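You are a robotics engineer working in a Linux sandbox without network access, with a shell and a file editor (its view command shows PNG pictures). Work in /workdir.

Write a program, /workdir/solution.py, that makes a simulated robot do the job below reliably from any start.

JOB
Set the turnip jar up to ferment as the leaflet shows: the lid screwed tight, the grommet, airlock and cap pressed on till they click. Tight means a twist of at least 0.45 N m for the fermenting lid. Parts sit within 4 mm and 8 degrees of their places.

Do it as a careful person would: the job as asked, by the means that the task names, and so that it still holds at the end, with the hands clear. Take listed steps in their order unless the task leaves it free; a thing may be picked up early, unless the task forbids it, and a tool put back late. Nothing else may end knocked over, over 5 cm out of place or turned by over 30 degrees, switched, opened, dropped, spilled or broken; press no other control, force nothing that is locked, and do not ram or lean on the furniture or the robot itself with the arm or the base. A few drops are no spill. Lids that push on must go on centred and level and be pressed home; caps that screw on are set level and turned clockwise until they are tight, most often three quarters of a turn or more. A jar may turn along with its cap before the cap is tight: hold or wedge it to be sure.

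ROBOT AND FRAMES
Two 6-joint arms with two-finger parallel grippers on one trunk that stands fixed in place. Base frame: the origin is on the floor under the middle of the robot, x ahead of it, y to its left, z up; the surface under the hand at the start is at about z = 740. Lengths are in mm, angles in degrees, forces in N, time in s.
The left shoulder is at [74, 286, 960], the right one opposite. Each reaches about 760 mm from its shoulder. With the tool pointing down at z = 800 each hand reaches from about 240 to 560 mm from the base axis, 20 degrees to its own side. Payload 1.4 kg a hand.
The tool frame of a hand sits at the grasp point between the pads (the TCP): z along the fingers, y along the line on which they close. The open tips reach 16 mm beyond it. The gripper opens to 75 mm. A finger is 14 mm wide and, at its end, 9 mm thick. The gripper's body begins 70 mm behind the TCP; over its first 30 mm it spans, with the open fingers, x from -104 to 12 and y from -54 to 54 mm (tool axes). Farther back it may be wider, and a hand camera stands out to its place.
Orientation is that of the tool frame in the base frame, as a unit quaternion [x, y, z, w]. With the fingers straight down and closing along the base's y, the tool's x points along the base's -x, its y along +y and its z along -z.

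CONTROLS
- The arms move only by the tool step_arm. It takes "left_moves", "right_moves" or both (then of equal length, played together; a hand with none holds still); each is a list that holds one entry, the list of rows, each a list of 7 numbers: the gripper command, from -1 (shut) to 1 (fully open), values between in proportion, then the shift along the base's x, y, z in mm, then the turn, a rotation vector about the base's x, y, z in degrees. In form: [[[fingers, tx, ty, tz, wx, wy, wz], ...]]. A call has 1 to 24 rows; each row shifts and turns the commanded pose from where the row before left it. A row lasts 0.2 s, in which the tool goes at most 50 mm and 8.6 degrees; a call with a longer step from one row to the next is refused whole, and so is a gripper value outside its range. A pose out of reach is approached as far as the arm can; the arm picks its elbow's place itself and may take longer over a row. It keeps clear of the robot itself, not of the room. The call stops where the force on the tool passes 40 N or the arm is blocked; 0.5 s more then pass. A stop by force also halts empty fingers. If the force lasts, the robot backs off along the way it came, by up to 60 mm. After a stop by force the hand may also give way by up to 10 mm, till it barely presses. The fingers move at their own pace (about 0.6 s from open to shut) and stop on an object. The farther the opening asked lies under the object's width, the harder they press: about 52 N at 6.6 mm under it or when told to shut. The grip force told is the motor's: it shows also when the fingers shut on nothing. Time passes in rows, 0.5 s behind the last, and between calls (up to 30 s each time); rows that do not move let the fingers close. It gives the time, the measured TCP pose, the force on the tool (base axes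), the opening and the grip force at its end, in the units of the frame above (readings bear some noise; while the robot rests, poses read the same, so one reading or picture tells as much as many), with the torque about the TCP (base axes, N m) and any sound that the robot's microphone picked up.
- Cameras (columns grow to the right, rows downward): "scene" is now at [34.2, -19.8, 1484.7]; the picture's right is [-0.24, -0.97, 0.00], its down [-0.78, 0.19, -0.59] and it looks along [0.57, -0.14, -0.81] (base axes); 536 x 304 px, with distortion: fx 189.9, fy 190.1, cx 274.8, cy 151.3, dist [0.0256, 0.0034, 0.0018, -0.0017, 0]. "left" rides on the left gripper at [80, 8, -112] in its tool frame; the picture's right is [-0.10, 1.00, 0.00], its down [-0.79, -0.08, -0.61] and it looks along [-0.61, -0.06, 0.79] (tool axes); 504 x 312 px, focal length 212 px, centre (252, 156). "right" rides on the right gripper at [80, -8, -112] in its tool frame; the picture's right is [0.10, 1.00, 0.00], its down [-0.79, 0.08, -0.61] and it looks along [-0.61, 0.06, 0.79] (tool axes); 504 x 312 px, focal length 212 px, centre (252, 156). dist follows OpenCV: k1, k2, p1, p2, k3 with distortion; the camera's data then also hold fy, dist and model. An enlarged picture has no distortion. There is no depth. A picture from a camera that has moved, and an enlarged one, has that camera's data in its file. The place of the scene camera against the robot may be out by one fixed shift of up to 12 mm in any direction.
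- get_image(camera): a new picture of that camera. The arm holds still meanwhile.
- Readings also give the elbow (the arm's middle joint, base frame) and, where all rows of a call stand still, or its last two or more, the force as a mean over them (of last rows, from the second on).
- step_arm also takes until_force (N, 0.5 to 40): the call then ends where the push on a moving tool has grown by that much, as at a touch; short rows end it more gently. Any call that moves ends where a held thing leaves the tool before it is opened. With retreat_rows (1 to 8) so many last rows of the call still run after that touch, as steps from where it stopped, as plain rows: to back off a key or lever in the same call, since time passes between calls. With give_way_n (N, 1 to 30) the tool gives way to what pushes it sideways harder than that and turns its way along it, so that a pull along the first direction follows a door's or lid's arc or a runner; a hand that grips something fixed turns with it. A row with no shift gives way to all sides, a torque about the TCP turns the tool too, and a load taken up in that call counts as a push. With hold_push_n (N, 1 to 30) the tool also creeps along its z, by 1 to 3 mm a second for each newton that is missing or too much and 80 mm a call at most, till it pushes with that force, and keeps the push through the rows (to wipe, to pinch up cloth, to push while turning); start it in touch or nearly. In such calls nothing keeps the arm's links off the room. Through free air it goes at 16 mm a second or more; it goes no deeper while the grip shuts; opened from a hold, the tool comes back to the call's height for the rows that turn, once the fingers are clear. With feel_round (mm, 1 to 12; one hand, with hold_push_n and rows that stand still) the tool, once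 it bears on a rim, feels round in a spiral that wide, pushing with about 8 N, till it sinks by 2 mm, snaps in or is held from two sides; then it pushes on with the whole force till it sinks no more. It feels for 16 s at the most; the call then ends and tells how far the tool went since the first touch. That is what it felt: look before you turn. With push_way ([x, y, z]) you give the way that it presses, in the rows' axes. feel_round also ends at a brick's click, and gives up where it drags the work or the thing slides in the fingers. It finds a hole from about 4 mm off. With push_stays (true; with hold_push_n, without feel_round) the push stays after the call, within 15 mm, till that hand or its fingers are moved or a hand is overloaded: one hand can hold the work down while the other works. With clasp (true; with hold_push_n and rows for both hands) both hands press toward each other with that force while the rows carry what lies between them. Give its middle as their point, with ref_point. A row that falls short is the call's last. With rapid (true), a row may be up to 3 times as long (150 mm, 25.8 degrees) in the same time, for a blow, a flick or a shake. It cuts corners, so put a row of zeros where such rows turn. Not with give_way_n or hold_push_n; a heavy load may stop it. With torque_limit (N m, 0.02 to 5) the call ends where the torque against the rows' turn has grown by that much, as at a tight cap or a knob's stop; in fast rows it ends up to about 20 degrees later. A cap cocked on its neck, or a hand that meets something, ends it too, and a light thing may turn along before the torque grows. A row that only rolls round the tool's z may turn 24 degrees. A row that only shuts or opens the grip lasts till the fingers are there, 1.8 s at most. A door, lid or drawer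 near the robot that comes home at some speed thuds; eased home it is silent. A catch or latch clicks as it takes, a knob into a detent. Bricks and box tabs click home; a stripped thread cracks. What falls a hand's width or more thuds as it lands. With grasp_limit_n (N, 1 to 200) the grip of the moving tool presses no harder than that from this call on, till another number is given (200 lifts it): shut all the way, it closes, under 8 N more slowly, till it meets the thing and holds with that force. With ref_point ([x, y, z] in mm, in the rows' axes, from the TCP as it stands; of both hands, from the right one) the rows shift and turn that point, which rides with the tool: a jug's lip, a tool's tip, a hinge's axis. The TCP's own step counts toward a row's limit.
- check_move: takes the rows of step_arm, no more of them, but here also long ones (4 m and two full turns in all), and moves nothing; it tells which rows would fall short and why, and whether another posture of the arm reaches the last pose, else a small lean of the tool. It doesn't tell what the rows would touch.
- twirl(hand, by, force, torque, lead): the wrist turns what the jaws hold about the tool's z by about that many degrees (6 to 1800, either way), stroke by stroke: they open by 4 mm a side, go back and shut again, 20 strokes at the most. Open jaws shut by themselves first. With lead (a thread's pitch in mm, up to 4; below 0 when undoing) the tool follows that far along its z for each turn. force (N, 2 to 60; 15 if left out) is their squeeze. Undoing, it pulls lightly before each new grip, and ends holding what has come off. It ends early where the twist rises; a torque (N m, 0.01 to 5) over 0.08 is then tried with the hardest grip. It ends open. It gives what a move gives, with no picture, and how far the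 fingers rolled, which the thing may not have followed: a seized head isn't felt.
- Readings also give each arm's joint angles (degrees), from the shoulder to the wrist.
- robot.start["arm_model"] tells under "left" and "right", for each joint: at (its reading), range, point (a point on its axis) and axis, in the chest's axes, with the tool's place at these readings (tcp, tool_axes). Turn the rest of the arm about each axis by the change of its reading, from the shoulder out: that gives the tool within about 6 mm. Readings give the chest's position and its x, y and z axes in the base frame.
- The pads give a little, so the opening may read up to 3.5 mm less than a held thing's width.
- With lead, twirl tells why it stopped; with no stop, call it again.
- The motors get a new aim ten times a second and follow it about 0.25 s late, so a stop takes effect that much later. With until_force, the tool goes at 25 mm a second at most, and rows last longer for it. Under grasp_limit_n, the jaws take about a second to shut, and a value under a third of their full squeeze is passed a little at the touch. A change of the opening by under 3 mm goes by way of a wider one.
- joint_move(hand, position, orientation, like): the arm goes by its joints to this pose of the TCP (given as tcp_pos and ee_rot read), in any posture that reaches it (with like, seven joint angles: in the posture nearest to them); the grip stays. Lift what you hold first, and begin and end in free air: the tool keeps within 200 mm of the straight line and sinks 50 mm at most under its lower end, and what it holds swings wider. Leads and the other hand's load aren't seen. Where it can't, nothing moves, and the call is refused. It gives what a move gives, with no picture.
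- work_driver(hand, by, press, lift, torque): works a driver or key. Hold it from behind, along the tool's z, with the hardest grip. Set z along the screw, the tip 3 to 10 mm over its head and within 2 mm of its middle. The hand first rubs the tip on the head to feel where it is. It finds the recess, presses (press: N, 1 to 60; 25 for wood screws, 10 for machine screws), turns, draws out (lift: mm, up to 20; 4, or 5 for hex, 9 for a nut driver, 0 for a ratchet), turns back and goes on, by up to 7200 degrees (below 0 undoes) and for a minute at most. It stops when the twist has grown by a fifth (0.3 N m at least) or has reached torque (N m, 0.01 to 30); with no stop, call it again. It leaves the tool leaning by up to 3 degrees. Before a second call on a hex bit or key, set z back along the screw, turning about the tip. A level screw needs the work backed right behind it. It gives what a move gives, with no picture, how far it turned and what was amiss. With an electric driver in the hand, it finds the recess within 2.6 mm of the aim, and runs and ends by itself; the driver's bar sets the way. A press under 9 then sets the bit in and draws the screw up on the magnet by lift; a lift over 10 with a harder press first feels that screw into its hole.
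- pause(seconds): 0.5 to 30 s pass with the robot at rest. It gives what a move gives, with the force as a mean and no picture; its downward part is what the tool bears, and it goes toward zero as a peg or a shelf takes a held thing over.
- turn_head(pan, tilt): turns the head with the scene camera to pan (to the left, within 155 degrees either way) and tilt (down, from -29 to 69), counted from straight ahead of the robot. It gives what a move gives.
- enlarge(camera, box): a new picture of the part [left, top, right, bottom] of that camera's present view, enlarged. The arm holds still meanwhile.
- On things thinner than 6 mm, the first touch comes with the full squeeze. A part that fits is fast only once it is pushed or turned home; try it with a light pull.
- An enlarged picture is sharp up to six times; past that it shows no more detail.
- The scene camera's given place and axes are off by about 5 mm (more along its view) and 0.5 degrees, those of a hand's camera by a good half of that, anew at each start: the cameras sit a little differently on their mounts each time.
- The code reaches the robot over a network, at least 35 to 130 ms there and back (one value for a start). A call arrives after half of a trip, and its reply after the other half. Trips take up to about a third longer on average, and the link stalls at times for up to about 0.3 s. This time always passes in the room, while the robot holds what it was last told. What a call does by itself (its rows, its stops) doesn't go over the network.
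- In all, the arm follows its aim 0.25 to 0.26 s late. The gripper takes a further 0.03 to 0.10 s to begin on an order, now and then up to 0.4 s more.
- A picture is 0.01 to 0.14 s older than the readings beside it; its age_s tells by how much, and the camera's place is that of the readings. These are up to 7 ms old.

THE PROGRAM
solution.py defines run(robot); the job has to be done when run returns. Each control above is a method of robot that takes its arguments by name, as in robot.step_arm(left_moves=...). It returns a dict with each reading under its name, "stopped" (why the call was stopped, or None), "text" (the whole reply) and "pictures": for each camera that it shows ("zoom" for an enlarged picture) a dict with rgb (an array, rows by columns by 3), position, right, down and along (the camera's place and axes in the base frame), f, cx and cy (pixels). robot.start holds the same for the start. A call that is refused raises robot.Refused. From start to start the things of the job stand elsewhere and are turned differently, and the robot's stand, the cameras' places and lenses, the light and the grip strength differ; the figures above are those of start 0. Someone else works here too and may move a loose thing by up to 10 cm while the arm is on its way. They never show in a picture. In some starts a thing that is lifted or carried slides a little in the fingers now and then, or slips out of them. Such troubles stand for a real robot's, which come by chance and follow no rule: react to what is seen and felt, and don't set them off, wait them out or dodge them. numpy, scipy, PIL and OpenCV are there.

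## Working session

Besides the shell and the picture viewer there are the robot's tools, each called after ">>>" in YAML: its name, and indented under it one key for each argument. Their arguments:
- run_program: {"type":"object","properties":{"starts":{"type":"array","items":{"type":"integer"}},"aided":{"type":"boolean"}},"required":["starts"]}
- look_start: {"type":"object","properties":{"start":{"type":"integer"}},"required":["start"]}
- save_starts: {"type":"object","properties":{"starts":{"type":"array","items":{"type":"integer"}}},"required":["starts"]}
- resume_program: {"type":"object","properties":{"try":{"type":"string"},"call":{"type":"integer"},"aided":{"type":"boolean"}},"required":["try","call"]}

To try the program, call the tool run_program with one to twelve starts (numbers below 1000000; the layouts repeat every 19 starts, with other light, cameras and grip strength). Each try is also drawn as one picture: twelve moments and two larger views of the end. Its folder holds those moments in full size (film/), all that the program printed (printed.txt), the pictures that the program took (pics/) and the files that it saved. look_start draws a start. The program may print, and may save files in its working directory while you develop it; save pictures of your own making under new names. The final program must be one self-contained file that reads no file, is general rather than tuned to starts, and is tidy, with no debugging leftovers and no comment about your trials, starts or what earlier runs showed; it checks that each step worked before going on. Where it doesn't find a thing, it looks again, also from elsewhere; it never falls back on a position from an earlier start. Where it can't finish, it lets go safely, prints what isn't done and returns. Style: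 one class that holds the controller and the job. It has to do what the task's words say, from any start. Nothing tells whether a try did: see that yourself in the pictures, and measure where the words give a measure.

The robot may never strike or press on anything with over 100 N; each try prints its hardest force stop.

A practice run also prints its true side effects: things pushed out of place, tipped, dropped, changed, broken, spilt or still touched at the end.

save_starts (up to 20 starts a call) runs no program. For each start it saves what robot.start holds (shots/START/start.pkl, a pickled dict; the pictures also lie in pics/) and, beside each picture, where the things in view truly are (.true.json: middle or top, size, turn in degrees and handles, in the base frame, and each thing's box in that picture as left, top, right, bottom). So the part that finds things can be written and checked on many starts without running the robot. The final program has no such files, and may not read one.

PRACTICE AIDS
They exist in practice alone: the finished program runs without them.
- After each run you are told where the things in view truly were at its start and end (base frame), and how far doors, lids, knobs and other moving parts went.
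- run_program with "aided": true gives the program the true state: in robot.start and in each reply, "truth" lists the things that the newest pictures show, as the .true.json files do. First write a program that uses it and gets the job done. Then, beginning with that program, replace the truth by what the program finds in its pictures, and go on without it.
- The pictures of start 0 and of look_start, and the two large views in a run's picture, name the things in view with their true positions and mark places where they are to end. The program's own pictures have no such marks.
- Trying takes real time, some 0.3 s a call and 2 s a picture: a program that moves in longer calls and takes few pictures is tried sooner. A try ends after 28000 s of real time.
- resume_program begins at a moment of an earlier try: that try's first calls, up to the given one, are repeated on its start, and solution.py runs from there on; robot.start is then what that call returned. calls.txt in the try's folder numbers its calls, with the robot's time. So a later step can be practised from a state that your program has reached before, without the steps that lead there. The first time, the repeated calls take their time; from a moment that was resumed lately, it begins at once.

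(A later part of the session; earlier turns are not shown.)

```bash
cd /workdir && sed -n 216,742p src/50_job.py
```

```text
        if self.rack is not None:
            found.append(block([*self.rack[:2], TABLE + BOARD], (47, BOARD)))
        if self.leaflet is not None:
            sheet = self.leaflet.axes @ about(1, LEAFLET_LEAN)
            found.append(block(self.leaflet.at + sheet @ [25, 0, 150], (30, 215, 160), sheet))
        return found

    def obstacles(self, hand, *but):
        """What an arm must keep clear of, but for these things."""
        found = self.furniture() + [block((100, -440 * SIDES[hand], 1200), (240, 195, 340))]
        if not self.arms[OTHER[hand]].parked:
            found += arm_blocks(self.tool(OTHER[hand]))
        for thing in self.things + self.fitted[3:] + [self.jar]:
            if thing is not None and all(thing is not other for other in but):
                found += blocks_of(thing.name, thing)
        if self.handle is not None and all(other != 'handle' for other in but if isinstance(other, str)):
            found.append(handle_block(self.jar, self.handle))
        return found

    def room(self, hand, postures):
        """For each posture, the least room around the arm and what it holds."""
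        arm = self.arms[hand]
        balls = hand_balls(max(arm.gap, self.gap(hand)))
        if arm.load:
            rings = ring_points(arm.load.name, arm.load)[::2]
            balls = np.vstack([balls, np.column_stack([rings, np.ones(len(rings))])])
        return clearances(forward(hand, postures, self.cameras[hand].error), balls, self.obstacles(hand)).min(1)

    def travel(self, hand, goal):
        """Go to a posture by the shortest way that keeps well clear of everything."""
        error, start, loaded = self.cameras[hand].error, self.arms[hand].aim, self.arms[hand].load is not None
        ends = forward(hand, np.array([start, goal]), error)
        if abs(goal - start).max() < 0.5:
            return

        def detours(k):
            inward = -unit((ends.at[k] - [60, 300 * SIDES[hand], 0]) * [1, 1, 0])
            ways = [up * UP + back * inward for up in (40, 90, 150, 220) for back in (0, 60, 130)]
            postures = inverse(hand, ends.at[k] + ways, ends.axes[k], error)
            return [[]] + [[posture] for posture in postures[np.isfinite(strain(postures))]]

        def shortfall(route):
            postures = np.vstack([np.linspace(a, b, int(abs(b - a).max() / 1.5) + 2) for a, b in zip(route, route[1:])])
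            room, at = self.room(hand, postures), forward(hand, postures, error).at
            near_ends = [room[k] - 1 + 0.2 * np.linalg.norm(at - at[k], axis=1) for k in (0, -1)]
            return (np.minimum(np.minimum(*near_ends), 24) - room).max()

        def length(route):
            beyond_table = np.maximum(self.edge + 60 - forward(hand, route).at[1:-1, 0], 0).sum() if loaded else 0
            return np.linalg.norm(np.diff(route, axis=0) * [1, 1, 0.7, 0.5, 0.4, 0.3], axis=1).sum() + beyond_table

        high = [[], *([inverse(hand, [60, 300 * SIDES[hand], 1080] + 330 * level(heading), tool(heading, 35))]
                      for heading in SIDES[hand] * np.array([-45, -15, 15]))]
        routes = [np.array([start, *a, *b, *c, goal]) for a, b, c in itertools.product(detours(0), high, detours(1))]
        routes.sort(key=length)
        tried = []
        for route in routes[:30] + routes[30::4]:
            tried.append((shortfall(route), route))
            if tried[-1][0] <= 0:
                break
        lack, route = min(tried, key=lambda pair: pair[0])
        if lack > 10:
            raise RuntimeError(f'no clear way for the {hand} arm')
        self.arms[hand].parked = False
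        self.sweep(hand, route[1:], 0.8 if loaded else 1.1)

    def park(self, hand):
        side = SIDES[hand]
        if not self.arms[hand].parked:
            self.travel(hand, inverse(hand, np.array([290, 375 * side, 1100]), tool(12 * side, 35)))
            self.arms[hand].parked = True
        if not self.arms[hand].load:
            self.open(hand, 75)

    # ------------------------------------------------------------ looking

    def base_of(self, name):
        camera = self.cameras[name]
        return camera_base(name, camera, self.joints(name) if name in SIDES else None, camera.error)

    def snap(self, name, points=None):
        """A picture, enlarged around these points if any, with its camera given in the frame that it rides on."""
        camera = self.cameras[name]
        if points is None:
            picture = dict(self.call('get_image', camera=name)['pictures'][name])
        else:
            base, size = self.base_of(name), camera.lens.size
            pixels = project(camera.lens, (points - base.at) @ base.axes).clip(0, size)
            half = size * np.clip((np.ptp(pixels, axis=0) / size).max(), 1 / 6, 1) / 2
            middle = np.clip((pixels.min(0) + pixels.max(0)) / 2, half, size - half)
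            box = [float(x) for x in (*(middle - half), *(middle + half))]
            picture = dict(self.call('enlarge', camera=name, box=box)['pictures']['zoom'])
        if camera.home is None:
            camera.home = np.array(picture['position'], float)
        at, axes = self.reading(name) if name in SIDES else (camera.home, np.eye(3))
        picture['position'] = (picture['position'] - at) @ axes + camera.shift
        for key in ('right', 'down', 'along'):
            picture[key] = picture[key] @ axes
        if points is None:
            camera.colour = table_colour_in(picture['rgb']) if camera.colour is None else camera.colour
            camera.lens = lens_of(picture)
        return picture

    def look(self, name, points=None):
        """A view of the room, with the fingers masked."""
        view, base = make_view(self.snap(name, points), self.cameras[name].colour), self.base_of(name)
        if name in SIDES:
            hide_hand(view, self.gap(name))
        view.eye, view.axes = base.at + base.axes @ view.eye, view.axes @ base.axes.T
        return view

    def shows(self, name, points):
        """The share of these points that lie in a camera's field, clear of its fingers."""
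        lens, base = self.cameras[name].lens, self.base_of(name)
        lens = Data(**vars(lens), hidden=np.zeros(lens.size[::-1], np.float32))
        hide_hand(lens, self.gap(name))
        return in_sight(lens, project(lens, (points - base.at) @ base.axes)).mean()

    def others(self, but=None):
        """Names and poses of what may hide a thing."""
        found = [(thing.name, thing) for thing in self.things + self.fitted if thing is not but]
        if self.jar is not None and but is not self.jar:
            found.append(stacked(['jar', 'turnips'], self.jar)[1])
        for hand, arm in self.arms.items():
            if arm.load and arm.load is not but:
                found.append((arm.load.name, self.load_pose(hand)))
        return found

    def new_thing(self, name, seen):
        """A thing at rest, with the height that its middle should have and the doubt about that."""
        tilt, height = min(rest_poses(name), key=lambda rest: abs(rest[0] - angle(seen.axis, UP)))
        rim = ring_points(name, seen, 5.0)
        under = self.ground(rim[rim[:, 2] < rim[:, 2].min() + 0.3 * height + 2])
        flat = np.ptp(under) < 1 and abs(tilt - angle(seen.axis, UP)) < 9
        thing = Data(name=name, at=seen.at, axis=seen.axis, height=under.mean() + height, doubt=0.7 if flat else 5.0,
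                     upright=flat and tilt == 0, sure=name != 'bell')
        if name == 'jar':
            thing.height, thing.doubt, thing.upright = TABLE + height, 0.7, True
        elif on_jar(seen):
            thing.height, thing.doubt, thing.upright = seen.at[2], 20.0, False
        return thing

    def note(self, name, view, seen, thing):
        """Keep a sighting, to tell the camera's error from."""
        base, far = self.base_of(name), norm(seen.at - view.eye)
        across = 0.5 + 0.0015 * far if name in SIDES else 1.5
        along = far * (0.006 + 0.2 / SHAPES[thing.name].radius * far / 200 if name in SIDES else 0.2)
        lean = np.hypot(np.sqrt(np.trace(seen.spread[3:, 3:])), np.radians(0.6))
        self.sightings.append(Data(
            camera=name, joints=self.joints(name) if name in SIDES else np.zeros(6), thing=thing,
            at=(seen.at - base.at) @ base.axes, axis=seen.axis @ base.axes,
            weights=frame(seen.at - view.eye).T / np.array([[across], [across], [along]]),
            upright=(name in SIDES and thing.upright) / lean))

    def overview(self, areas):
        """The table from above, with the arms out of the way, from pictures of these areas (x, y and half sizes)."""
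        for hand in SIDES:
            self.park(hand)
        base, pictures = self.base_of('scene'), []
        for x, y, deep, wide in areas:
            corners = np.array([(x + a, y + b, TABLE) for a in (-deep, deep) for b in (-wide, wide)])
            picture = self.snap('scene', corners)
            picture['position'] = base.at + picture['position']
            pictures.append(dict(picture, **{key: base.axes @ picture[key] for key in ('right', 'down', 'along')}))
        return top_view(pictures, self.cameras['scene'].colour)

    def survey(self):
        """Look over the table with the scene camera, and bring the map of it up to date."""
        top = self.overview([(x, y, 150, 200) for x in (560, 310) for y in (0, 370, -370)]
                            + [(790, y, 130, 330) for y in (290, -290)])
        self.leaflet, self.edge = find_leaflet(top), table_edge(top)
        self.boards = [find_board(top, white) for white in (True, False)]
        self.rack = self.boards[0].at + self.boards[0].axes @ [55, -55, 0]
        self.survey_jar(top, allowed_ground(top, self.leaflet, self.edge))
        allowed = self.open_ground(top)
        for name in PARTS:
            self.survey_parts(name, top, allowed)

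    def glance(self):
        """Survey the table anew if anything on it has been moved."""
        top = self.overview([(480, y, 230, 290) for y in (270, -270)])
        if not all(self.in_place(thing, top) for thing in self.things + [self.jar]):
            self.survey()

    def in_place(self, thing, top):
        """Tells whether the view from above shows a thing where it was, or could not show it there for the jar."""
        if thing is self.jar:
            seen = fit(['jar', 'turnips'], thing, top, self.others(thing), 6.0, 1.0, (6.0, 6.0, 4.0))
            return seen.score > 0.4 and norm((seen.at - thing.at)[:2]) < 12
        seen = fit(thing.name, thing, top, self.others(thing), 5.0, 5.0, 5.0)
        sight = thing.at + np.linspace(0, 0.4, 20)[:, None] * (top.eye - thing.at)
        stack = [each for part in [self.jar, *self.fitted[4:]] for each in blocks_of(part.name, part)]
        hidden = distance_to(stack, sight).min() < 3
        return hidden or seen.evidence > 0.07 and norm(seen.at - thing.at) < 9

    def open_ground(self, view):
        """Mask of where a picture may show loose parts."""
        allowed = allowed_ground(view, self.leaflet, self.edge)
        for name, at in stacked(['jar', 'turnips'], self.jar)[1:] + [(part.name, part) for part in self.fitted]:
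            fill(view, allowed, ring_points(name, at, 2.0), 0.0)
        return allowed

    def survey_jar(self, top, allowed):
        """Find the jar, where it was or else by the colour of the turnips. A handle that is not seen is behind it."""
        if self.jar is None or not self.in_place(self.jar, top):
            found = [find_jar(top, pose(spot + (SEATS['jar'] - SEATS['turnips']) * UP), 30.0, height=12.0)
                     for spot in patches('turnips', top, allowed)[:4]]
            seen = max(found, key=lambda each: each.evidence, default=None)
            if seen is None or seen.score < 0.45:
                raise RuntimeError('the jar is not to be seen')
            seen.at = on_plane(top, project(top, seen.at), TABLE + SEATS['jar'])
            self.jar = self.jar or seen
            self.move_jar((seen.at - self.jar.at) * [1, 1, 0])
            self.note('scene', top, seen, self.jar)
        (heading, plain), behind = find_handle(top, self.jar), heading_of(self.jar.at - top.eye)
        self.handle_seen = plain > 0.015
        self.handle = heading if self.handle_seen else behind + np.clip(wrap((self.handle or 0) - behind), -25, 25)

    def move_jar(self, by):
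        for part in self.fitted:
            part.at = part.at + by
        self.jar = self.new_thing('jar', pose(self.jar.at + by))

    def survey_parts(self, name, top, allowed):
        """Find the loose parts of one kind. One that is not seen is taken to be hidden where it was."""
        known = [thing for thing in self.things if thing.name == name]
        wanted = ORDER[len(self.fitted):].count(name)
        still = [thing for thing in known if self.in_place(thing, top)]
        if len(still) < wanted:
            for seen in find_part(name, top, allowed, self.ground, [stacked(['jar', 'turnips'], self.jar)[1]]):
                refuted = sum(norm(seen.at - at) < 12 for at in self.missed) > 1
                if len(still) < wanted and not refuted and all(norm(seen.at - thing.at) > 20 for thing in still):
                    still.append(self.new_thing(name, seen))
                    self.note('scene', top, seen, still[-1])
        still += [thing for thing in known if all(norm(thing.at - other.at) > 20 for other in still)]
        self.things = [thing for thing in self.things if thing.name != name] + still[:wanted]

    def missing(self):
        """The kinds of which fewer loose parts are known than are still to be fitted."""
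        known = [thing.name for thing in self.things]
        return [name for name in PARTS if known.count(name) < ORDER[len(self.fitted):].count(name)]

    def vantage(self, point, dislike, distances=(150.0, 200.0, 260.0), hands=tuple(SIDES)):
        """Take a hand to where its camera sees a point, along a line of sight that is little disliked."""
        grid = np.meshgrid(np.arange(-110, 111, 10.0), np.arange(-10, 51, 10.0), distances, (0.1, 0.45))
        heading, tilt, far, up = (each.ravel() for each in grid)
        axes, options = tool(heading, tilt), []
        for hand in hands:
            lens = self.cameras[hand].lens
            sight = (axes @ unit(lens.axes[2] - up[:, None] * lens.axes[1])[..., None])[..., 0]
            eye = point - far[:, None] * sight
            postures = inverse(hand, eye - axes @ lens.eye, axes, self.cameras[hand].error)
            cost = strain(postures) + dislike(sight) + far / 100 + self.arms[hand].parked
            if norm((point - self.jar.at)[:2]) > 55:
                line = point + np.linspace(0, 1, 12)[:, None, None] * (eye - point)
                cost += 8 * ramp(distance_to(blocks_of('jar', self.jar), line).min(0), 15, -5)
            reached = np.isfinite(cost)
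            if reached.any():
                cost = cost[reached] + 20 * ramp(self.room(hand, postures[reached]), 35, 10)
                options.append((cost.min(), hand, postures[reached][cost.argmin()]))
< truncated lines 261-279 >
...        hand = self.vantage(spot, lambda sight: 6 * (1 + sight[:, 2]) + 2 * side * sight[:, 1], (230.0, 290.0))
            except RuntimeError:
                continue
            view = self.look(hand, np.array([spot + reach * level(heading) for heading in range(0, 360, 45)]))
            allowed = self.open_ground(view)
            for name in wanted:
                for seen in find_part(name, view, allowed, self.ground, self.others()):
                    apart = all(norm(seen.at - thing.at) > 20 for thing in self.things)
                    if name in self.missing() and seen.score > 0.6 and apart:
                        self.things.append(self.new_thing(name, seen))

    def calibrate(self, hand):
        """Learn the arm's friction, where its camera sits, and how far it is from its readings."""
        side, camera, arm = SIDES[hand], self.cameras[hand], self.arms[hand]
        bands = []
        for k, (at, heading, tilt) in enumerate((((400, 320, 980), 0, 15), ((450, 170, 1010), -35, 40))):
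            posture = inverse(hand, np.array(at) * [1, side, 1], tool(side * heading, tilt))
            self.travel(hand, posture)
            if k == 0:
                self.find_mount(hand)
            rests = []
            for way in (1, -1):
                self.play(hand, posture + np.outer([1.5, 3, 3.5, 2.7, 1.8, 0.9, 0], way * SHAKE))
                rests.append(self.joints(hand))
            bands.append((rests[0] - rests[1]) * SHAKE / 2 / self.friction(hand, posture))
            self.sight_things(hand, 45.0 if k == 0 else 15.0)
        arm.friction = FRICTION * np.clip((sum(bands) + 1) / 3, 0.7, 1.4)
        self.calibrated.append(hand)

    def find_mount(self, hand):
        camera, views, gaps = self.cameras[hand], [], []
        self.snap(hand)
        for gap in (0, 75):
            self.open(hand, gap)
            here = self.tool(hand)
            corners = np.array([(0, y, z) for y in (-55, 55) for z in (25, -40)])
            views.append(make_view(self.snap(hand, here.at + corners @ here.axes.T), camera.colour))
            gaps.append(self.gap(hand))
        shift, agreeing = camera_shift(views, gaps)
        if agreeing > 50:
            camera.shift = camera.shift + shift
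        self.snap(hand)

    def sight_things(self, hand, reach):
        """Look at the things that are in view, the plainest first, and adjust the cameras by each."""
        plain = ['gasket', 'follower', 'cap', 'weight', 'jar', 'lid', 'cup', 'grommet', 'bell']
        for thing in sorted(self.things + [self.jar], key=lambda thing: plain.index(thing.name)):
            if norm(thing.at - self.tool(hand).at) > 450 or self.shows(hand, ring_points(thing.name, thing)) < 0.85:
                continue
            view = self.look(hand, around(thing.name, thing, reach + 8))
            if thing is self.jar:
                seen = find_jar(view, thing, reach, 0.15 * reach, 30.0)
            else:
                guess = search(thing.name, thing, view, reach + 5)[0]
                seen = fit(thing.name, guess, view, self.others(thing), 0.1 * reach + 4, 12.0, 30.0)
            if seen.score > 0.62 and seen.seen > 0.6:
                self.note(hand, view, seen, thing)
                adjust(self.cameras, self.sightings)
                reach = max(0.6 * reach, 12.0)

    def inspect(self, hand, thing, anew=True):
        """A close look at a loose part. Returns it as it truly lies."""
        name, others = thing.name, self.others(thing)
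        view = self.look(hand, around(name, thing, 18.0 if anew else 6.0))
        guesses = [search(name, thing, view, 20.0)[0] if anew else thing]
        if anew:
            guesses += resting_guesses(name, view.eye, guesses[0].at, float(self.ground(thing.at)))
        seen = best_fit(name, guesses, view, others, 5.0 if anew else 3.0, 6.0, 0.09)
        seen = fit(name, seen, view, others, 1.5, 10.0, 10.0)
        if seen.score < 0.55 or seen.seen < 0.3:
            self.forget(thing)
            self.missed.append(thing.at)
            raise RuntimeError(f'the {name} is not where it was seen')
        sure = thing.sure and abs(seen.axis @ thing.axis) > 0.8 and norm(seen.at - thing.at) < 15
        if name == 'bell' or (name == 'cap' and anew):
            closed_end = closed_end_of(name, seen, view)
            closed_end = thing.axis if closed_end is None and sure and name == 'bell' else closed_end
            if closed_end is not None:
                seen.axis, sure = seen.axis * np.sign(seen.axis @ closed_end), True
        if norm(seen.at - thing.at) > 8 or angle(seen.axis, thing.axis) > 25:
            self.forget(thing)
            thing = self.new_thing(name, seen)
            self.things.append(thing)
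        if anew:
            self.note(hand, view, seen, thing)
            adjust(self.cameras, self.sightings)
            base, last = self.base_of(hand), self.sightings[-1]
            seen = pose(base.at + base.axes @ last.at, base.axes @ last.axis)
        thing.at, thing.axis, thing.sure = seen.at, seen.axis, sure or name != 'bell'
        if thing.doubt < 1 and abs(thing.at[2] - thing.height) < 4:
            sight = thing.at - view.eye
            thing.at = thing.at + 0.6 * sight * (thing.height - thing.at[2]) / min(sight[2], -60)
        if thing.upright and angle(thing.axis, UP) < 4:
            thing.axis = UP
        return thing

    def forget(self, thing):
        self.things = [other for other in self.things if other is not thing]

    def load_pose(self, hand):
        here, load = self.tool(hand), self.arms[hand].load
        return pose(here.at + here.axes @ load.at, here.axes @ load.axis)

    def check_load(self, hand):
        """See how the part now sits in the fingers."""
        load, here, guess = self.arms[hand].load, self.tool(hand), self.load_pose(hand)
        if self.gap(hand) < load.hold.width - 6:
            raise RuntimeError(f'the {load.name} has slipped out')
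        view, others = self.look(hand, around(load.name, guess, 8.0)), self.others(load)
        play = here.axes @ np.diag(np.square([4.0, 0.7, 4.0])) @ here.axes.T
        seen = fit(load.name, guess, view, others, 3.0, 8.0, play)
        if seen.score < 0.7:
            pad = here.at + here.axes @ PAD
            for pivot in (turn(degrees * here.axes[:, 1]) for degrees in (0, -15, 15, -35, 35)):
                start = pose(pad + pivot @ (guess.at - pad), pivot @ guess.axis)
                slipped = (search(load.name, start, view, 10.0)[0].at - start.at) @ here.axes
                start.at += here.axes @ (slipped * [1, 0, 1])
                other = fit(load.name, start, view, others, 4.0, 10.0, play)
                seen = other if other.evidence > seen.evidence + 0.06 else seen
        if seen.score < 0.55:
            raise RuntimeError(f'the {load.name} is not to be seen in the fingers')
        load.at, load.axis = (seen.at - here.at) @ here.axes, seen.axis @ here.axes

    # ------------------------------------------------------------ planning grips

    def grips(self, name, at, but=None, fitting=False):
        """Cost of each way to hold a part at a pose (by hand, hold and tilt), and the best heading for it."""
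        part, ways = PARTS[name], holds(name)
        costs = np.full((2, len(ways), len(TILTS), len(HEADINGS)), np.inf)
        tilts, headings = np.meshgrid(TILTS, HEADINGS, indexing='ij')
        for (h, hand), (k, hold) in itertools.product(enumerate(SIDES), enumerate(ways)):
            error = self.cameras[hand].error
            place, axes = grip_on(at, hold, headings, tilts)
            usable = (axes[..., 2, 2] < (0.05 if fitting else -0.25)) & (abs(axes[..., 2, 1]) < 0.4)
            usable &= (abs(tilts) == 90) | (hold.roll == 0)
            place, axes = place[usable], axes[usable]
            if not len(place):
                continue
            rise = rise_over(name, at, hold) + 8
            if fitting:
                rise = max(part.meet + 14 - part.stop, rise * (part.tips > 0) + 8)
            postures, lifted = inverse(hand, place, axes, error), inverse(hand, place + rise * UP, axes, error)
            cost = (strain(postures) + strain(lifted)) / 2
            cost += 5 * fitting * ramp(np.nan_to_num(lifted[:, 2]), 45, STRETCHED)
            cost += 8 * axes[:, 2, 1] ** 2 + 3 * (fitting and hold.level != ways[0].level) + (hold.roll != 0)
            for tried in self.tried:
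                if tried.hand == hand and norm(tried.at - at.at) < 15:
                    cost += 3 * ramp(degrees_apart(axes, tried.axes), 40, 10)
            reached = np.isfinite(cost)
            if reached.any():
                cost[reached] += self.crowding(hand, postures[reached], min(hold.width + 16, 75), but, on_jar(at))
            costs[h, k][usable] = cost
        if fitting:
            costs += ((((TILTS - 30) / 25) ** 2).clip(0, 4) + 8 * ((TILTS > part.tilt) | (TILTS < -10)))[:, None]
        return Data(cost=costs.min(-1), heading=HEADINGS[costs.argmin(-1)], all=costs)

    def crowding(self, hand, postures, gap, but, at_jar):
        """The cost of how little room the hand has in these grips. Its tips may just touch the ground."""
        place, balls = forward(hand, postures, self.cameras[hand].error), hand_balls(gap)
        room = clearances(place, balls, self.obstacles(hand, but))
        if at_jar:
            return lack_of(room[:, 16:].min(1))
        tips = place.at[:, None] + balls[:4, :3] @ np.swapaxes(place.axes, 1, 2)
        nearby = self.ground(tips[:, :, None] + [15 * level(heading) for heading in range(0, 360, 60)])
        at_edge = (nearby > tips[..., 2:] - 1).any(1).mean(1)
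        room[:, :4] = 2 * room[:, :4] + 13
        room[:, 16:] -= 7
        room[:, 35:38] += 4
        return lack_of(room.min(1)) + 8 * at_edge

    def free_spots(self, name, but):
        """Some flat, open places at which a part can be put down."""
        radius = max(SHAPES[name].radius, SHAPES[name].height / 2)
        depths = np.arange(self.edge + radius + 22, 600, 12.0)
        grid = np.array([(x, y, 0) for x in depths for y in range(-420, 421, 12)])
        heights = self.ground(grid[:, None] + [(radius + 16) * level(heading) for heading in range(0, 360, 30)])
        grid[:, 2] = heights.max(1)
        raised = [each for each in self.obstacles('left', but) if len(each.half) == 2 or each.half[0] < 100]
        room = distance_to(raised, grid + 10 * UP) - radius
        good = (np.ptp(heights, axis=1) < 1) & (room > 18)
        grid, room = grid[good], room[good]
        wishes = [(self.edge + 50, 0), (self.edge + 50, 170), (self.edge + 50, -170), (420, 290), (420, -290), (460, 0)]
        cramped = 3 * np.maximum(60 - room, 0)
        best = {int(np.argmin(np.linalg.norm(grid[:, :2] - wish, axis=1) + cramped)) for wish in wishes}
        return [grid[k] for k in sorted(best)]

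    def stopovers(self, name, but):
        """Ways to put a part down so as to grip it anew: the pose to let go in, and the costs of both grips."""
        found, lean = [], PARTS[name].lean
        for spot, (tilt, height) in itertools.product(self.free_spots(name, but), rest_poses(name)):
            lying = 0 < tilt < 180
            for heading in range(0, 360, 45) if lying else [0]:
                rest = pose(spot + height * UP, about(2, heading) @ about(1, tilt) @ UP)
                again = self.grips(name, rest, but)
                risk = 6.0 if (name, tilt == 0) in (('cup', True), ('cap', False)) else 1.0 * (tilt > 0)
                found.append(Data(at=rest, put=again, again=again, risk=risk))
                if lying:
                    leans = [(heading, tilt + 18)] * (name == 'grommet' and tilt == 90)
                else:
                    leans = [(way, lean) for way in range(0, 360, 90) if tilt == 0 and lean]
                for way, leaning in leans:
                    loose = pose(spot, about(2, way) @ about(1, leaning) @ UP)
                    loose.at[2] += spot[2] - ring_points(name, loose)[:, 2].min()
                    found.append(Data(at=loose, put=self.grips(name, loose, but), again=again, risk=risk + 2))
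        return found

    def choose(self, name, costs, but=None, regrip=False):
        """Of the grips that have these costs, the best for taking a part to the jar, by way of stopovers if need be."""
        seat = self.seat(name)
        seat.at = seat.at + PARTS[name].stop * UP
        there = self.grips(name, seat, but, fitting=True)
        onward, stopovers = [there.cost], []
        if regrip or (costs + there.cost).min() > 6.5:
            stopovers = self.stopovers(name, but)
            for _ in range(3):
                least = np.min(onward, axis=0)
                onward = [there.cost] + [7 + stop.risk + stop.put.cost + (stop.again.cost + least).min()
                                         for stop in stopovers]
        total = costs + np.array(onward)
        total[0] += 50 * regrip
        if not np.isfinite(total.min()):
            raise RuntimeError(f'no way to bring the {name} to the jar')
        goal, *grip = np.unravel_index(total.argmin(), total.shape)
        grip, stop = tuple(grip), stopovers[goal - 1] if goal else Data(at=seat, put=there)
        hold, tilt = holds(name)[grip[1]], TILTS[grip[2]]
        return Data(grip=grip, hand=list(SIDES)[grip[0]], hold=hold, tilt=tilt, stopover=stop.at if goal else None,
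                    cost=total.min(), axes_there=grip_on(stop.at, hold, stop.put.heading[grip], tilt)[1])

    def plan(self, thing, near=None):
        """How to grip a loose part; a hand that is near it already is preferred as it stands."""
        costs = self.grips(thing.name, thing, thing).all
        for k, hold in enumerate(holds(thing.name) if near else ()):
            apart = degrees_apart(grip_on(thing, hold, *np.meshgrid(HEADINGS, TILTS))[1], self.tool(near).axes)
            costs[list(SIDES).index(near), k] += np.minimum(apart / 40, 1.0) ** 2 - 1.5
        plan = self.choose(thing.name, costs.min(-1), thing)
        plan.axes = grip_on(thing, plan.hold, HEADINGS[costs[plan.grip].argmin()], plan.tilt)[1]
        return plan

    def plan_onward(self, hand):
        """Where to take the part that a hand holds. It is gripped anew if it sits badly or has failed to go on."""
        load, ways = self.arms[hand].load, holds(self.arms[hand].load.name)
        misses = [norm((tool_at(load, hold, np.eye(3)))) + 99 * (hold.roll != load.hold.roll) for hold in ways]
        k = int(np.argmin(misses))
        axis = (tool(0, TILTS) @ about(2, ways[k].roll))[:, 2]
        off = np.degrees(np.arccos(np.clip(axis @ load.axis, -1, 1)))
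        costs = np.full((2, len(ways), len(TILTS)), np.inf)
        costs[list(SIDES).index(hand), k] = np.where(off < off.min() + 6, off / 3, np.inf)
        off_centre = norm(np.cross(PAD - load.at, load.axis)) > 5.5 and load.name == 'weight'
        return self.choose(load.name, costs, regrip=off_centre or load.tries > 1)
```

View /workdir/runs/060_start230/film.png

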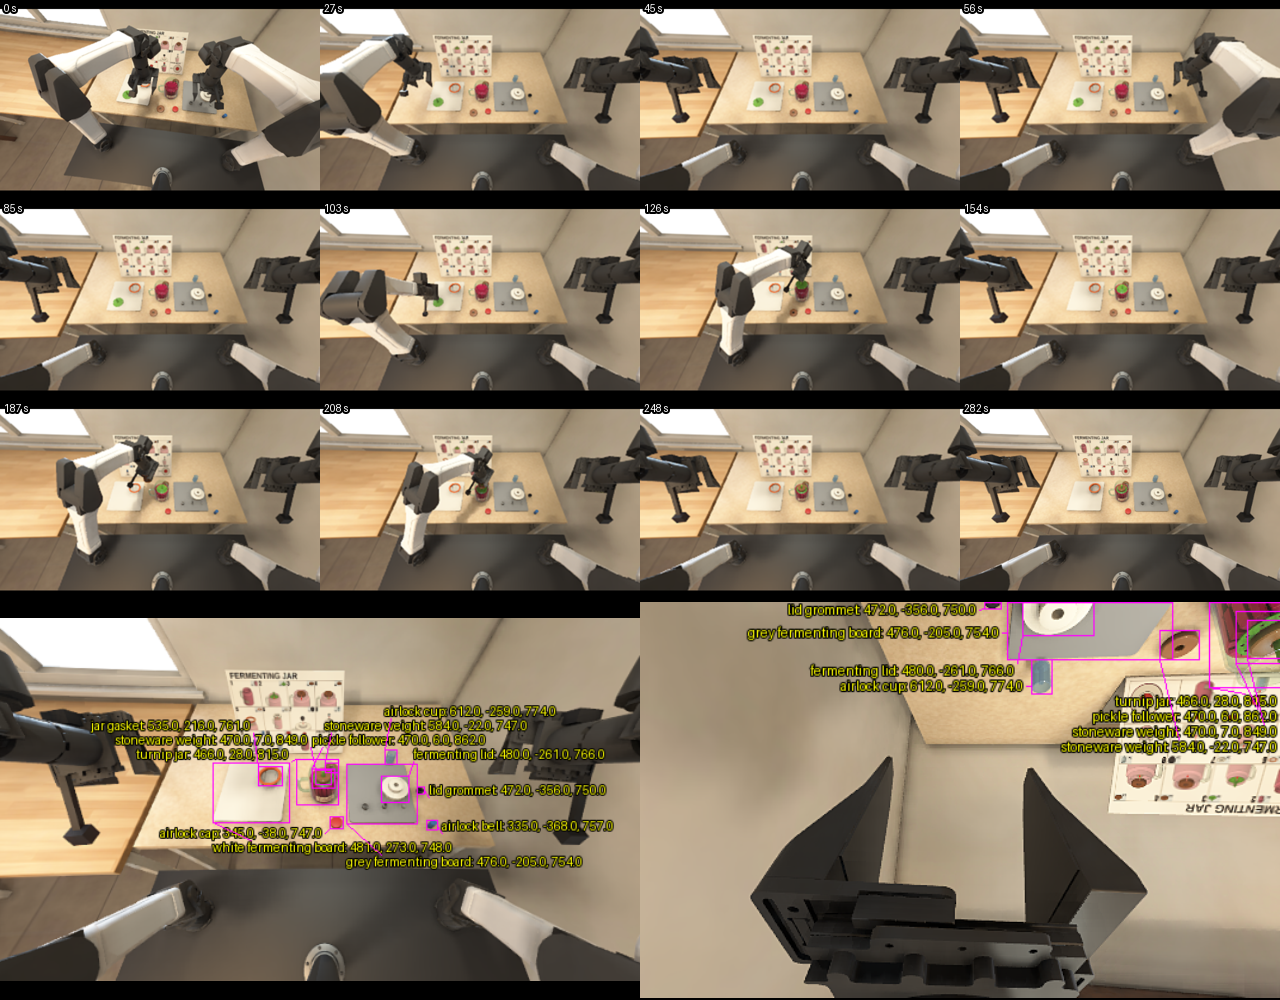

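```bash
cd /workdir && for d in runs/060_*; do echo $d $(stat -c %y $d/solution.py | cut -c12-19) $(stat -c %y $d/printed.txt | cut -c12-19) $(ls $d/pics/*.png | wc -l); done; nproc; ls runs/060_start230/pics | tail -30 | tr '\n' ' '; cat tmp/sheet.py; sed -n 1,130p src/52_job.py
```

```text
runs/060_start220 07:07:35 07:37:48 168
runs/060_start221 07:07:11 07:37:55 191
runs/060_start222 07:07:12 07:35:25 160
runs/060_start223 07:08:04 07:38:20 176
runs/060_start224 07:07:12 07:36:00 166
runs/060_start225 07:08:05 07:35:08 157
runs/060_start226 07:07:11 07:35:44 172
runs/060_start227 07:08:03 07:37:05 171
runs/060_start228 07:08:03 07:36:51 161
runs/060_start229 07:07:36 07:31:35 137
runs/060_start230 07:07:38 07:15:54 111
runs/060_start236 07:07:39 07:42:42 249
2
192_zoom.json 192_zoom.png 193_zoom.json 193_zoom.png 194_zoom.json 194_zoom.png 195_zoom.json 195_zoom.png 196_zoom.json 196_zoom.png 197_zoom.json 197_zoom.png 199_zoom.json 199_zoom.png 200_zoom.json 200_zoom.png 201_zoom.json 201_zoom.png 202_zoom.json 202_zoom.png 203_zoom.json 203_zoom.png 204_zoom.json 204_zoom.png 205_zoom.json 205_zoom.png 206_zoom.json 206_zoom.png 207_zoom.json 207_zoom.png import sys, glob, json, cv2, numpy as np
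d, a, b = sys.argv[1], int(sys.argv[2]), int(sys.argv[3]); W = int(sys.argv[4]) if len(sys.argv) > 4 else 320
tiles = []
for f in sorted(glob.glob(f'runs/{d}/pics/*.png'), key=lambda f: int(f.split('/')[-1].split('_')[0])):
    n = int(f.split('/')[-1].split('_')[0])
    if a <= n <= b:
        j = json.load(open(f[:-4] + '.json'))
        if j.get('position', [0, 0, 0])[2] > 1400: continue
        im = cv2.resize(cv2.imread(f), (W, W * 62 // 100), interpolation=cv2.INTER_AREA)
        cv2.putText(im, str(n), (4, 16), 0, 0.55, (0, 255, 255), 2); tiles.append(im)
c = 1280 // W
while len(tiles) % c: tiles.append(np.zeros_like(tiles[0]))
cv2.imwrite('tmp/a.png', np.vstack([np.hstack(tiles[i:i + c]) for i in range(0, len(tiles), c)]))
    # ------------------------------------------------------------ fetching a part

    def locate(self, name):
        """The loose part of this kind that is easiest to take."""
        if all(thing.name != name for thing in self.things):
            self.seek([name])
        found = [thing for thing in self.things if thing.name == name]
        if not found:
            raise RuntimeError(f'the {name} is not to be seen')
        if len(found) > 1:
            return min(found, key=lambda thing: self.grips(name, thing, thing).cost.min() - 100 * on_jar(thing))
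        return found[0]

    def fetch(self, name):
        """Pick up a part of this kind. Returns the hand that holds it."""
        thing, near = self.locate(name), None
        for looks in range(6):
            if not thing.sure:
                hand = self.vantage(thing.at, lambda sight: 15 * abs(abs(sight @ thing.axis) - 0.8))
                thing, near = self.inspect(hand, thing), None
                continue
            plan = self.plan(thing, near)
            hand, rise = plan.hand, rise_over(name, thing, plan.hold)
            at = tool_at(thing, plan.hold, plan.axes)
            if hand == near and norm(self.tool(hand).at - at) < rise + 75 + 2 * abs(plan.hold.aside) + 20 * looks:
                self.pick(thing, plan)
                return hand
            self.park(OTHER[hand])
            self.open(hand, 75)
            ways = np.array([(rise + up) * UP - back * plan.axes[:, 2] for back, up in ((45, 5), (25, 20), (0, 8))])
            postures = inverse(hand, at + ways, plan.axes, self.cameras[hand].error)
            postures = postures[np.isfinite(strain(postures))]
            self.travel(hand, postures[np.argmax(np.minimum(self.room(hand, postures), 12))])
            thing, near = self.inspect(hand, thing), hand
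        raise RuntimeError(f'no settled view of the {name}')

    def pick(self, thing, plan):
        name, hand, hold, axes = thing.name, plan.hand, plan.hold, plan.axes
        rise, before = rise_over(name, thing, hold), thing.axis
        self.tried.append(Data(hand=hand, at=thing.at, axes=axes))
        self.open(hand, hold.width + 18)
        self.travel(hand, self.solve(hand, tool_at(thing, hold, axes) + (rise + 6) * UP, axes))
        self.ease(hand, tool_at(thing, hold, axes) + rise * UP, axes, 1.6)
        if self.inspect(hand, thing, anew=False) is not thing:
            raise RuntimeError(f'the {name} has moved')
        axes = turn(swing(before, thing.axis)) @ axes
        self.grasp(hand, thing, hold, axes)
        self.forget(thing)
        self.tried, self.placed = self.tried[:-1], None
        self.shift(hand, (45 + on_jar(thing) * PARTS[name].meet / 2) * UP, 0.4)
        self.check_load(hand)

    def grasp(self, hand, thing, hold, axes, fixed=False):
        """Lower the fingers around a thing and shut them, which centres it. A fixed one is not to be lifted."""
        at = tool_at(thing, hold, axes)
        if not fixed:
            self.ease(hand, at + 5 * UP, axes, within=2.5)
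        for _ in range(3):
            self.ease(hand, at, axes, 2.0, free=False)
            if self.height_over(hand, at) < 2.5 or self.now[hand + '_force'][2] > 3:
                break
            self.arms[hand].aim = self.joints(hand)
        if self.height_over(hand, at) > (4 if fixed else 6):
            raise RuntimeError(f'the fingers do not get down to the {thing.name}')
        here = self.tool(hand)
        self.shut(hand, hold.width)
        x, _, z = (thing.at - here.at) @ here.axes
        self.arms[hand].load = Data(name=thing.name, at=np.array([x, -hold.aside, z]), axis=thing.axis @ here.axes,
                                    hold=hold, fixed=fixed, tries=0)

    def take_hold(self, hand, part, hold, heading, tilt):
        """Grip a part that is in its place on the jar. Returns the tool's axes."""
        at, axes = grip_on(pose(part.at), hold, heading, tilt)
        rise = rise_over(part.name, part, hold) - 4
        self.open(hand, hold.width + 20)
        self.travel(hand, self.solve(hand, at + (rise + 14) * UP, axes))
        self.ease(hand, at + rise * UP, axes, 2.0)
        self.check_seat(hand, part, 3.0)
        self.grasp(hand, Data(name=part.name, at=part.at, axis=UP), hold, axes, fixed=True)
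        return axes

    def easiest_grip(self, part):
        """The hand, heading and tilt with which a part in its place is best gripped."""
        grips = self.grips(part.name, pose(part.at), part, fitting=True)
        h, k = np.unravel_index(grips.cost[:, 0].argmin(), grips.cost[:, 0].shape)
        self.park(OTHER[list(SIDES)[h]])
        return list(SIDES)[h], grips.heading[h, 0, k], TILTS[k]

    def holding(self, hand, goal, axes):
        """Place and axes, near these, of the tool that brings the part in its fingers to a pose."""
        load = self.arms[hand].load
        axes = turn(swing(axes @ load.axis, goal.axis)) @ axes
        return goal.at - axes @ load.at, axes

    def put_down(self, hand, goal, axes):
        load = self.arms[hand].load
        at, axes = self.holding(hand, goal, axes)
        self.travel(hand, self.solve(hand, at + 30 * UP, axes))
        self.check_load(hand)
        at, axes = self.holding(hand, goal, axes)
        self.ease(hand, at + 8 * UP, axes)
        self.ease(hand, at - 1.5 * UP, axes, 2.0, free=False)
        thing = self.new_thing(load.name, self.load_pose(hand))
        thing.sure = True
        self.open(hand, load.hold.width + 16)
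        self.things.append(thing)
        self.shift(hand, (rise_over(load.name, thing, load.hold) + 20) * UP, 0.3)

    # ------------------------------------------------------------ fitting a part

    def seat(self, name):
        """The pose that a part has in its place."""
        if name == 'weight':
            follower = self.fitted[0]
            return pose(follower.at + (14 * len(self.fitted) - 27) * follower.axis, follower.axis)
        under = self.under(name)
        return stacked([under.name, name], under)[1][1]

    def under(self, name):
        """What a part is lined up with."""
        place = {'weight': 0, 'grommet': 4, 'cup': 4, 'bell': 6, 'cap': 6}.get(name)
        return self.jar if place is None else self.fitted[place]

    def mark(self):
        """The plainest thing that is fixed to the jar."""
        return self.fitted[min(len(self.fitted) - 1, 4)] if len(self.fitted) > 3 else self.jar

    def sight_jar(self, hand):
        """Find the jar anew with the camera of a hand."""
        mark = self.mark()
```

```bash
cd /workdir; ls -d runs/*_start{2,21,40,59,78,97,211} 2>/dev/null; ls runs/*_start{2,21,40,59,78,97}/state_* 2>/dev/null | tail -20; grep -n "def lack_of" -A8 src/*.py; grep -n "def strain" -A14 src/*.py; sed -n 130,255p src/52_job.py; ls runs/060_start230/pics/*.json | sed 's/.*\///' | tr '\n' ' '; cat runs/060_start230/pics/207_zoom.json
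```

```text
runs/008_start2
runs/023_start2
runs/042_start21
runs/059_start211
runs/023_start2/state_095.pkl
runs/023_start2/state_108.pkl
runs/023_start2/state_121.pkl
runs/023_start2/state_130.pkl
runs/023_start2/state_138.pkl
runs/023_start2/state_146.pkl
runs/023_start2/state_154.pkl
runs/042_start21/state_000.pkl
runs/042_start21/state_053.pkl
runs/042_start21/state_086.pkl
runs/042_start21/state_119.pkl
runs/042_start21/state_148.pkl
runs/042_start21/state_151.pkl
runs/042_start21/state_188.pkl
runs/042_start21/state_221.pkl
runs/042_start21/state_298.pkl
runs/042_start21/state_328.pkl
runs/042_start21/state_370.pkl
runs/042_start21/state_411.pkl
runs/042_start21/state_440.pkl
src/40_arm.py:146:def lack_of(room):
src/40_arm.py-147-    """The cost of having only so much room. The balls are a little larger than the hand."""
src/40_arm.py-148-    return np.where(room > -5, 3 * ramp(room, 18, 2) ** 2 + 12 * ramp(room, 2, -5), np.inf)
src/40_arm.py-149-
src/40_arm.py-150-
src/40_arm.py-151-def adjust(cameras, sightings):
src/40_arm.py-152-    """Find the cameras' errors, and the things' places, that agree best with all that was seen."""
src/40_arm.py-153-    things = list({id(seen.thing): seen.thing for seen in sightings}.values())
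src/40_arm.py-154-    index = {id(thing): 12 * len(cameras) + 3 * k for k, thing in enumerate(things)}
src/40_arm.py:71:def strain(joints):
src/40_arm.py-72-    """How awkward a posture is: near a joint's end, twisted or stretched. Infinite where it can't be held."""
src/40_arm.py-73-    room = np.minimum(joints - JOINT_LOW, JOINT_HIGH - joints).min(-1)
src/40_arm.py-74-    cost = 2 * ramp(room, 18, 4) ** 2 + 3 * ramp(joints[..., 2], 60, STRETCHED) ** 2
src/40_arm.py-75-    cost = cost + 0.5 * ((joints[..., 4] - 90) / 45) ** 2 + 0.4 * (joints[..., 5] / 70) ** 2
src/40_arm.py-76-    return np.where((room > 4) & (joints[..., 2] > STRETCHED), cost, np.inf)
src/40_arm.py-77-
src/40_arm.py-78-
src/40_arm.py-79-def lean_on(hand, joints, error, point, force, torque=(0, 0, 0)):
src/40_arm.py-80-    """By how much the soft joints must be told to go on, so that a point of the tool pushes and twists so."""
src/40_arm.py-81-    here, moved = forward(hand, joints, error), forward(hand, joints + 0.01 * np.eye(6), error)
src/40_arm.py-82-    shifts = moved.at + moved.axes @ point - here.at - here.axes @ point
src/40_arm.py-83-    work = shifts / 1000 @ force + np.radians(turn_of(moved.axes @ here.axes.T)) @ torque
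src/40_arm.py-84-    return np.degrees(work / np.radians(0.01) / STIFFNESS)
src/40_arm.py-85-
        mark = self.mark()
        others = self.others(mark)
        for reach in (25.0, 120.0):
            view = self.look(hand, around(mark.name, mark, reach))
            if mark is self.jar:
                seen = find_jar(view, mark, reach, others=others)
            else:
                seen = fit(mark.name, search(mark.name, mark, view, reach)[0], view, others, 7.0, 2.0, (20, 20, 3))
            if seen.score > 0.58 and seen.seen > 0.25:
                self.move_jar(seen.at - mark.at)
                return
        raise RuntimeError('the jar is not where it was seen')

    def beside(self, hand, at, axes):
        """A posture near this pose from which the camera sees the top of the jar past the part in the fingers."""
        top = ring_points('gasket', stacked(['jar', 'gasket'], self.jar)[1][1])
        lens, back, options = self.cameras[hand].lens, unit((axes[:, 0] - axes[:, 2]) * [1, 1, 0]), []
        for side, far, pitch in itertools.product((-85, 85, -50, 50), (35, 80, 130), (0, 15, 30, 50)):
            place, tipped = at + far * back + side * axes[:, 1], turn(pitch * np.cross(back, UP)) @ axes
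            pixels = project(lens, (top - place) @ tipped)
            unseen = ((pixels < 10) | (pixels > lens.size - 10)).any(1).mean()
            posture = inverse(hand, place, tipped, self.cameras[hand].error)
            options.append((strain(posture) + 3 * (abs(side) < 60) + far / 50 + pitch / 10 + 15 * unseen, posture))
        cost, posture = min(options, key=lambda option: option[0])
        if not np.isfinite(cost):
            raise RuntimeError(f'the {hand} arm does not reach the jar')
        return posture

    def refit(self, view, thing, others=(), height=1.0):
        """Bring the place of the jar, or of a part on it, up to date. Tells whether the picture agrees with it."""
        lean, first = 2.0 if thing.name in ('follower', 'cup', 'cap') else 0.7, thing.name
        starts, found, others = [thing.at], [], [*self.others(thing), *others]
        if thing is self.jar:
            first, height = ['jar', 'turnips'], 2.5
        if thing.name == 'follower':
            starts += [np.append(self.jar.at[:2], thing.at[2]) + 7 * level(heading) for heading in range(0, 360, 60)]
        for start in starts:
            seen = pose(start, thing.axis)
            for names, slack in ((first, 6.0), (thing.name, 2.0)):
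                seen = fit(names, seen, view, others, slack, lean, (4.0, 4.0, height))
            found.append(seen)
            if seen.score > 0.7:
                break
        seen = max(found, key=lambda each: each.evidence)
        if seen.seen < 0.15 or seen.score < 0.45:
            return seen.seen < 0.15
        if lean < 1:
            self.move_jar((seen.at - thing.at) * min(3 * seen.seen, 1))
            return True
        for weight in self.fitted[1:3] if thing.name == 'follower' else ():
            weight.at = weight.at + seen.at - thing.at
        thing.at, thing.axis = seen.at, seen.axis
        return True

    def check_seat(self, hand, under, height=1.0):
        """Look closely at the jar, or at a part on it."""
        if not self.refit(self.look(hand, around(under.name, under, 8.0)), under, height=height):
            raise RuntimeError(f'the {under.name} is not where it was seen')

    def bring_over(self, hand, axes, meet):
        """Hold the part just over its seat, lined up by the camera. Returns the tool's pose with the part home."""
        name = self.arms[hand].load.name
        at, axes = self.holding(hand, self.seat(name), axes)
        self.travel(hand, self.beside(hand, at + (meet + 32) * UP, axes))
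        self.sight_jar(hand)
        at, axes = self.holding(hand, self.seat(name), axes)
        overs = at + np.outer(meet + np.array([20, 16, 12]), UP)
        elbows = np.nan_to_num(inverse(hand, overs, axes, self.cameras[hand].error)[:, 2])
        self.travel(hand, self.solve(hand, overs[np.argmax(np.minimum(elbows, STRETCHED + 6))], axes))
        for _ in range(3):
            self.ease(hand, at + (meet + 11) * UP, axes, 2.0)
            self.check_load(hand)
            self.check_seat(hand, self.under(name))
            at, axes = self.holding(hand, self.seat(name), axes)
            if norm((self.tool(hand).at - at)[:2]) < 4 and self.height_over(hand, at) > meet + 1:
                return at, axes
        raise RuntimeError(f'the {name} does not line up')

    def sight_across(self, hand):
        """Have the other hand see how the held cap stands over the cup, as one camera tells distance poorly."""
        load, here, held, cup = self.arms[hand].load, self.tool(hand), self.load_pose(hand), self.under('cap')
        ahead = unit(np.cross(here.axes[:, 1], UP))
        dislike = lambda sight: 20 * (sight @ ahead) ** 2 + 8 * (sight[:, 2] + 0.4) ** 2
        other = self.vantage(held.at - 20 * UP, dislike, (200.0, 250.0, 300.0), [OTHER[hand]])
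        view = self.look(other, np.vstack([around('cap', held, 14.0), around('cup', cup, 12.0)]))
        by = search('cap', held, view, 16.0)[0].at - held.at
        hide_hand(view, self.gap(hand), Data(at=here.at + by, axes=here.axes))
        cap = fit('cap', pose(held.at + by, held.axis), view, (), 4.0, 3.0, 8.0)
        under = fit('cup', pose(cup.at + cap.at - held.at, cup.axis), view, [('cap', cap)], 4.0, 2.0, 3.0)
        across, rim = unit(np.cross(UP, cap.at - view.eye)), SHAPES['cup'].height / 2
        miss = (cap.at - under.at - rim * under.axis - (held.at - cup.at - rim * cup.axis)) @ across / (ahead @ across)
        if min(cap.score, under.score) < 0.55 or abs(miss) > 4:
            raise RuntimeError('the cap is not to be seen from the side')
        load.at = load.at + miss * ahead @ here.axes

    def pushing(self, hand, postures, forces):
        """What to tell the arm to push down with these forces in these postures, as far as it will be told ahead."""
        error, load, path = self.cameras[hand].error, self.arms[hand].load, []
        for posture, force in zip(postures, forces):
            ahead = lean_on(hand, posture, error, load.at if load else PAD, -force * UP)
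            places = forward(hand, np.array([posture, posture + ahead]))
            share = max(norm(places.at[1] - places.at[0]) / 100, degrees_apart(*places.axes) / 19, 1)
            path.append(posture + ahead / share)

    def lean(self, hand, at, axes, before, force, radius=0.0, rows=4):
        """Change the tool's downward push at this pose, and feel round in a spiral."""
        rising = int(abs(force - before) / 3) + 1
        forces = np.append(np.linspace(before, force, rising + 1)[1:], np.full(rows, force))
        shares = np.append(np.zeros(rising), np.arange(1, rows + 1) / rows)
        spiral = [radius * min(2 * share, 1, 8 * (1 - share)) * level(900 * share) for share in shares]
        path = self.pushing(hand, self.solve(hand, at + np.array(spiral), axes), forces)
        self.play(hand, self.tremble(hand, path, 2, 1.1), bearing=True)

    def hook_in(self, hand, at, axes):
        """Dip the far side of the gasket's lip into the neck, push it against the glass, and let the rest down."""
        arm, error = self.arms[hand], self.cameras[hand].error
        far = unit(axes @ arm.load.at * [1, 1, 0])
        lip = at + axes @ arm.load.at + 38 * far - 5 * UP
        dips, outs, ups, pushes, presses = np.array([(1, -6, 10, 0, 0), (1, -6, -1, 0, 1), (1, 1, -1, 1.5, 2),
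                                                     (0, 1, 0, 1.5, 2), (0, 0, 0, 0, 1.5)]).T
        for degrees in (12, 9, 6):
            tipped = np.array([turn(degrees * dip * np.cross(UP, far)) for dip in dips])
            places = lip + tipped @ (at - lip) + np.outer(outs, far) + np.outer(ups, UP)
            if np.isfinite(strain(inverse(hand, places, tipped @ axes, error))).all():
                break
000_left.json 000_right.json 000_scene.json 005_scene.json 006_zoom.json 007_zoom.json 008_zoom.json 009_zoom.json 010_zoom.json 011_zoom.json 012_zoom.json 013_zoom.json 016_left.json 018_zoom.json 020_zoom.json 021_left.json 025_zoom.json 026_zoom.json 034_right.json 036_zoom.json 039_zoom.json 040_right.json 043_zoom.json 044_zoom.json 045_zoom.json 052_zoom.json 053_zoom.json 054_zoom.json 055_zoom.json 056_zoom.json 057_zoom.json 058_zoom.json 059_zoom.json 062_zoom.json 065_zoom.json 066_zoom.json 069_zoom.json 074_zoom.json 081_zoom.json 083_zoom.json 087_zoom.json 088_zoom.json 101_zoom.json 105_zoom.json 106_zoom.json 108_zoom.json 113_zoom.json 119_zoom.json 122_zoom.json 125_zoom.json 126_zoom.json 137_zoom.json 141_zoom.json 142_zoom.json 144_zoom.json 149_zoom.json 150_zoom.json 151_zoom.json 152_zoom.json 153_zoom.json 154_zoom.json 155_zoom.json 156_zoom.json 157_zoom.json 159_zoom.json 160_zoom.json 161_zoom.json 162_zoom.json 163_zoom.json 164_zoom.json 165_zoom.json 166_zoom.json 167_zoom.json 168_zoom.json 169_zoom.json 170_zoom.json 171_zoom.json 172_zoom.json 173_zoom.json 174_zoom.json 176_zoom.json 177_zoom.json 178_zoom.json 179_zoom.json 180_zoom.json 181_zoom.json 182_zoom.json 183_zoom.json 184_zoom.json 185_zoom.json 186_zoom.json 187_zoom.json 188_zoom.json 189_zoom.json 190_zoom.json 191_zoom.json 192_zoom.json 193_zoom.json 194_zoom.json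 195_zoom.json 196_zoom.json 197_zoom.json 199_zoom.json 200_zoom.json 201_zoom.json 202_zoom.json 203_zoom.json 204_zoom.json 205_zoom.json 206_zoom.json 207_zoom.json {"position": [28.4, 0.1, 1476.1], "right": [0.001, -1.0, 0.0], "down": [-0.8662, -0.0009, -0.4997], "along": [0.4997, 0.0005, -0.8662], "f": 778.6, "cx": 45.0, "cy": 378.1, "age_s": 0.033}
```

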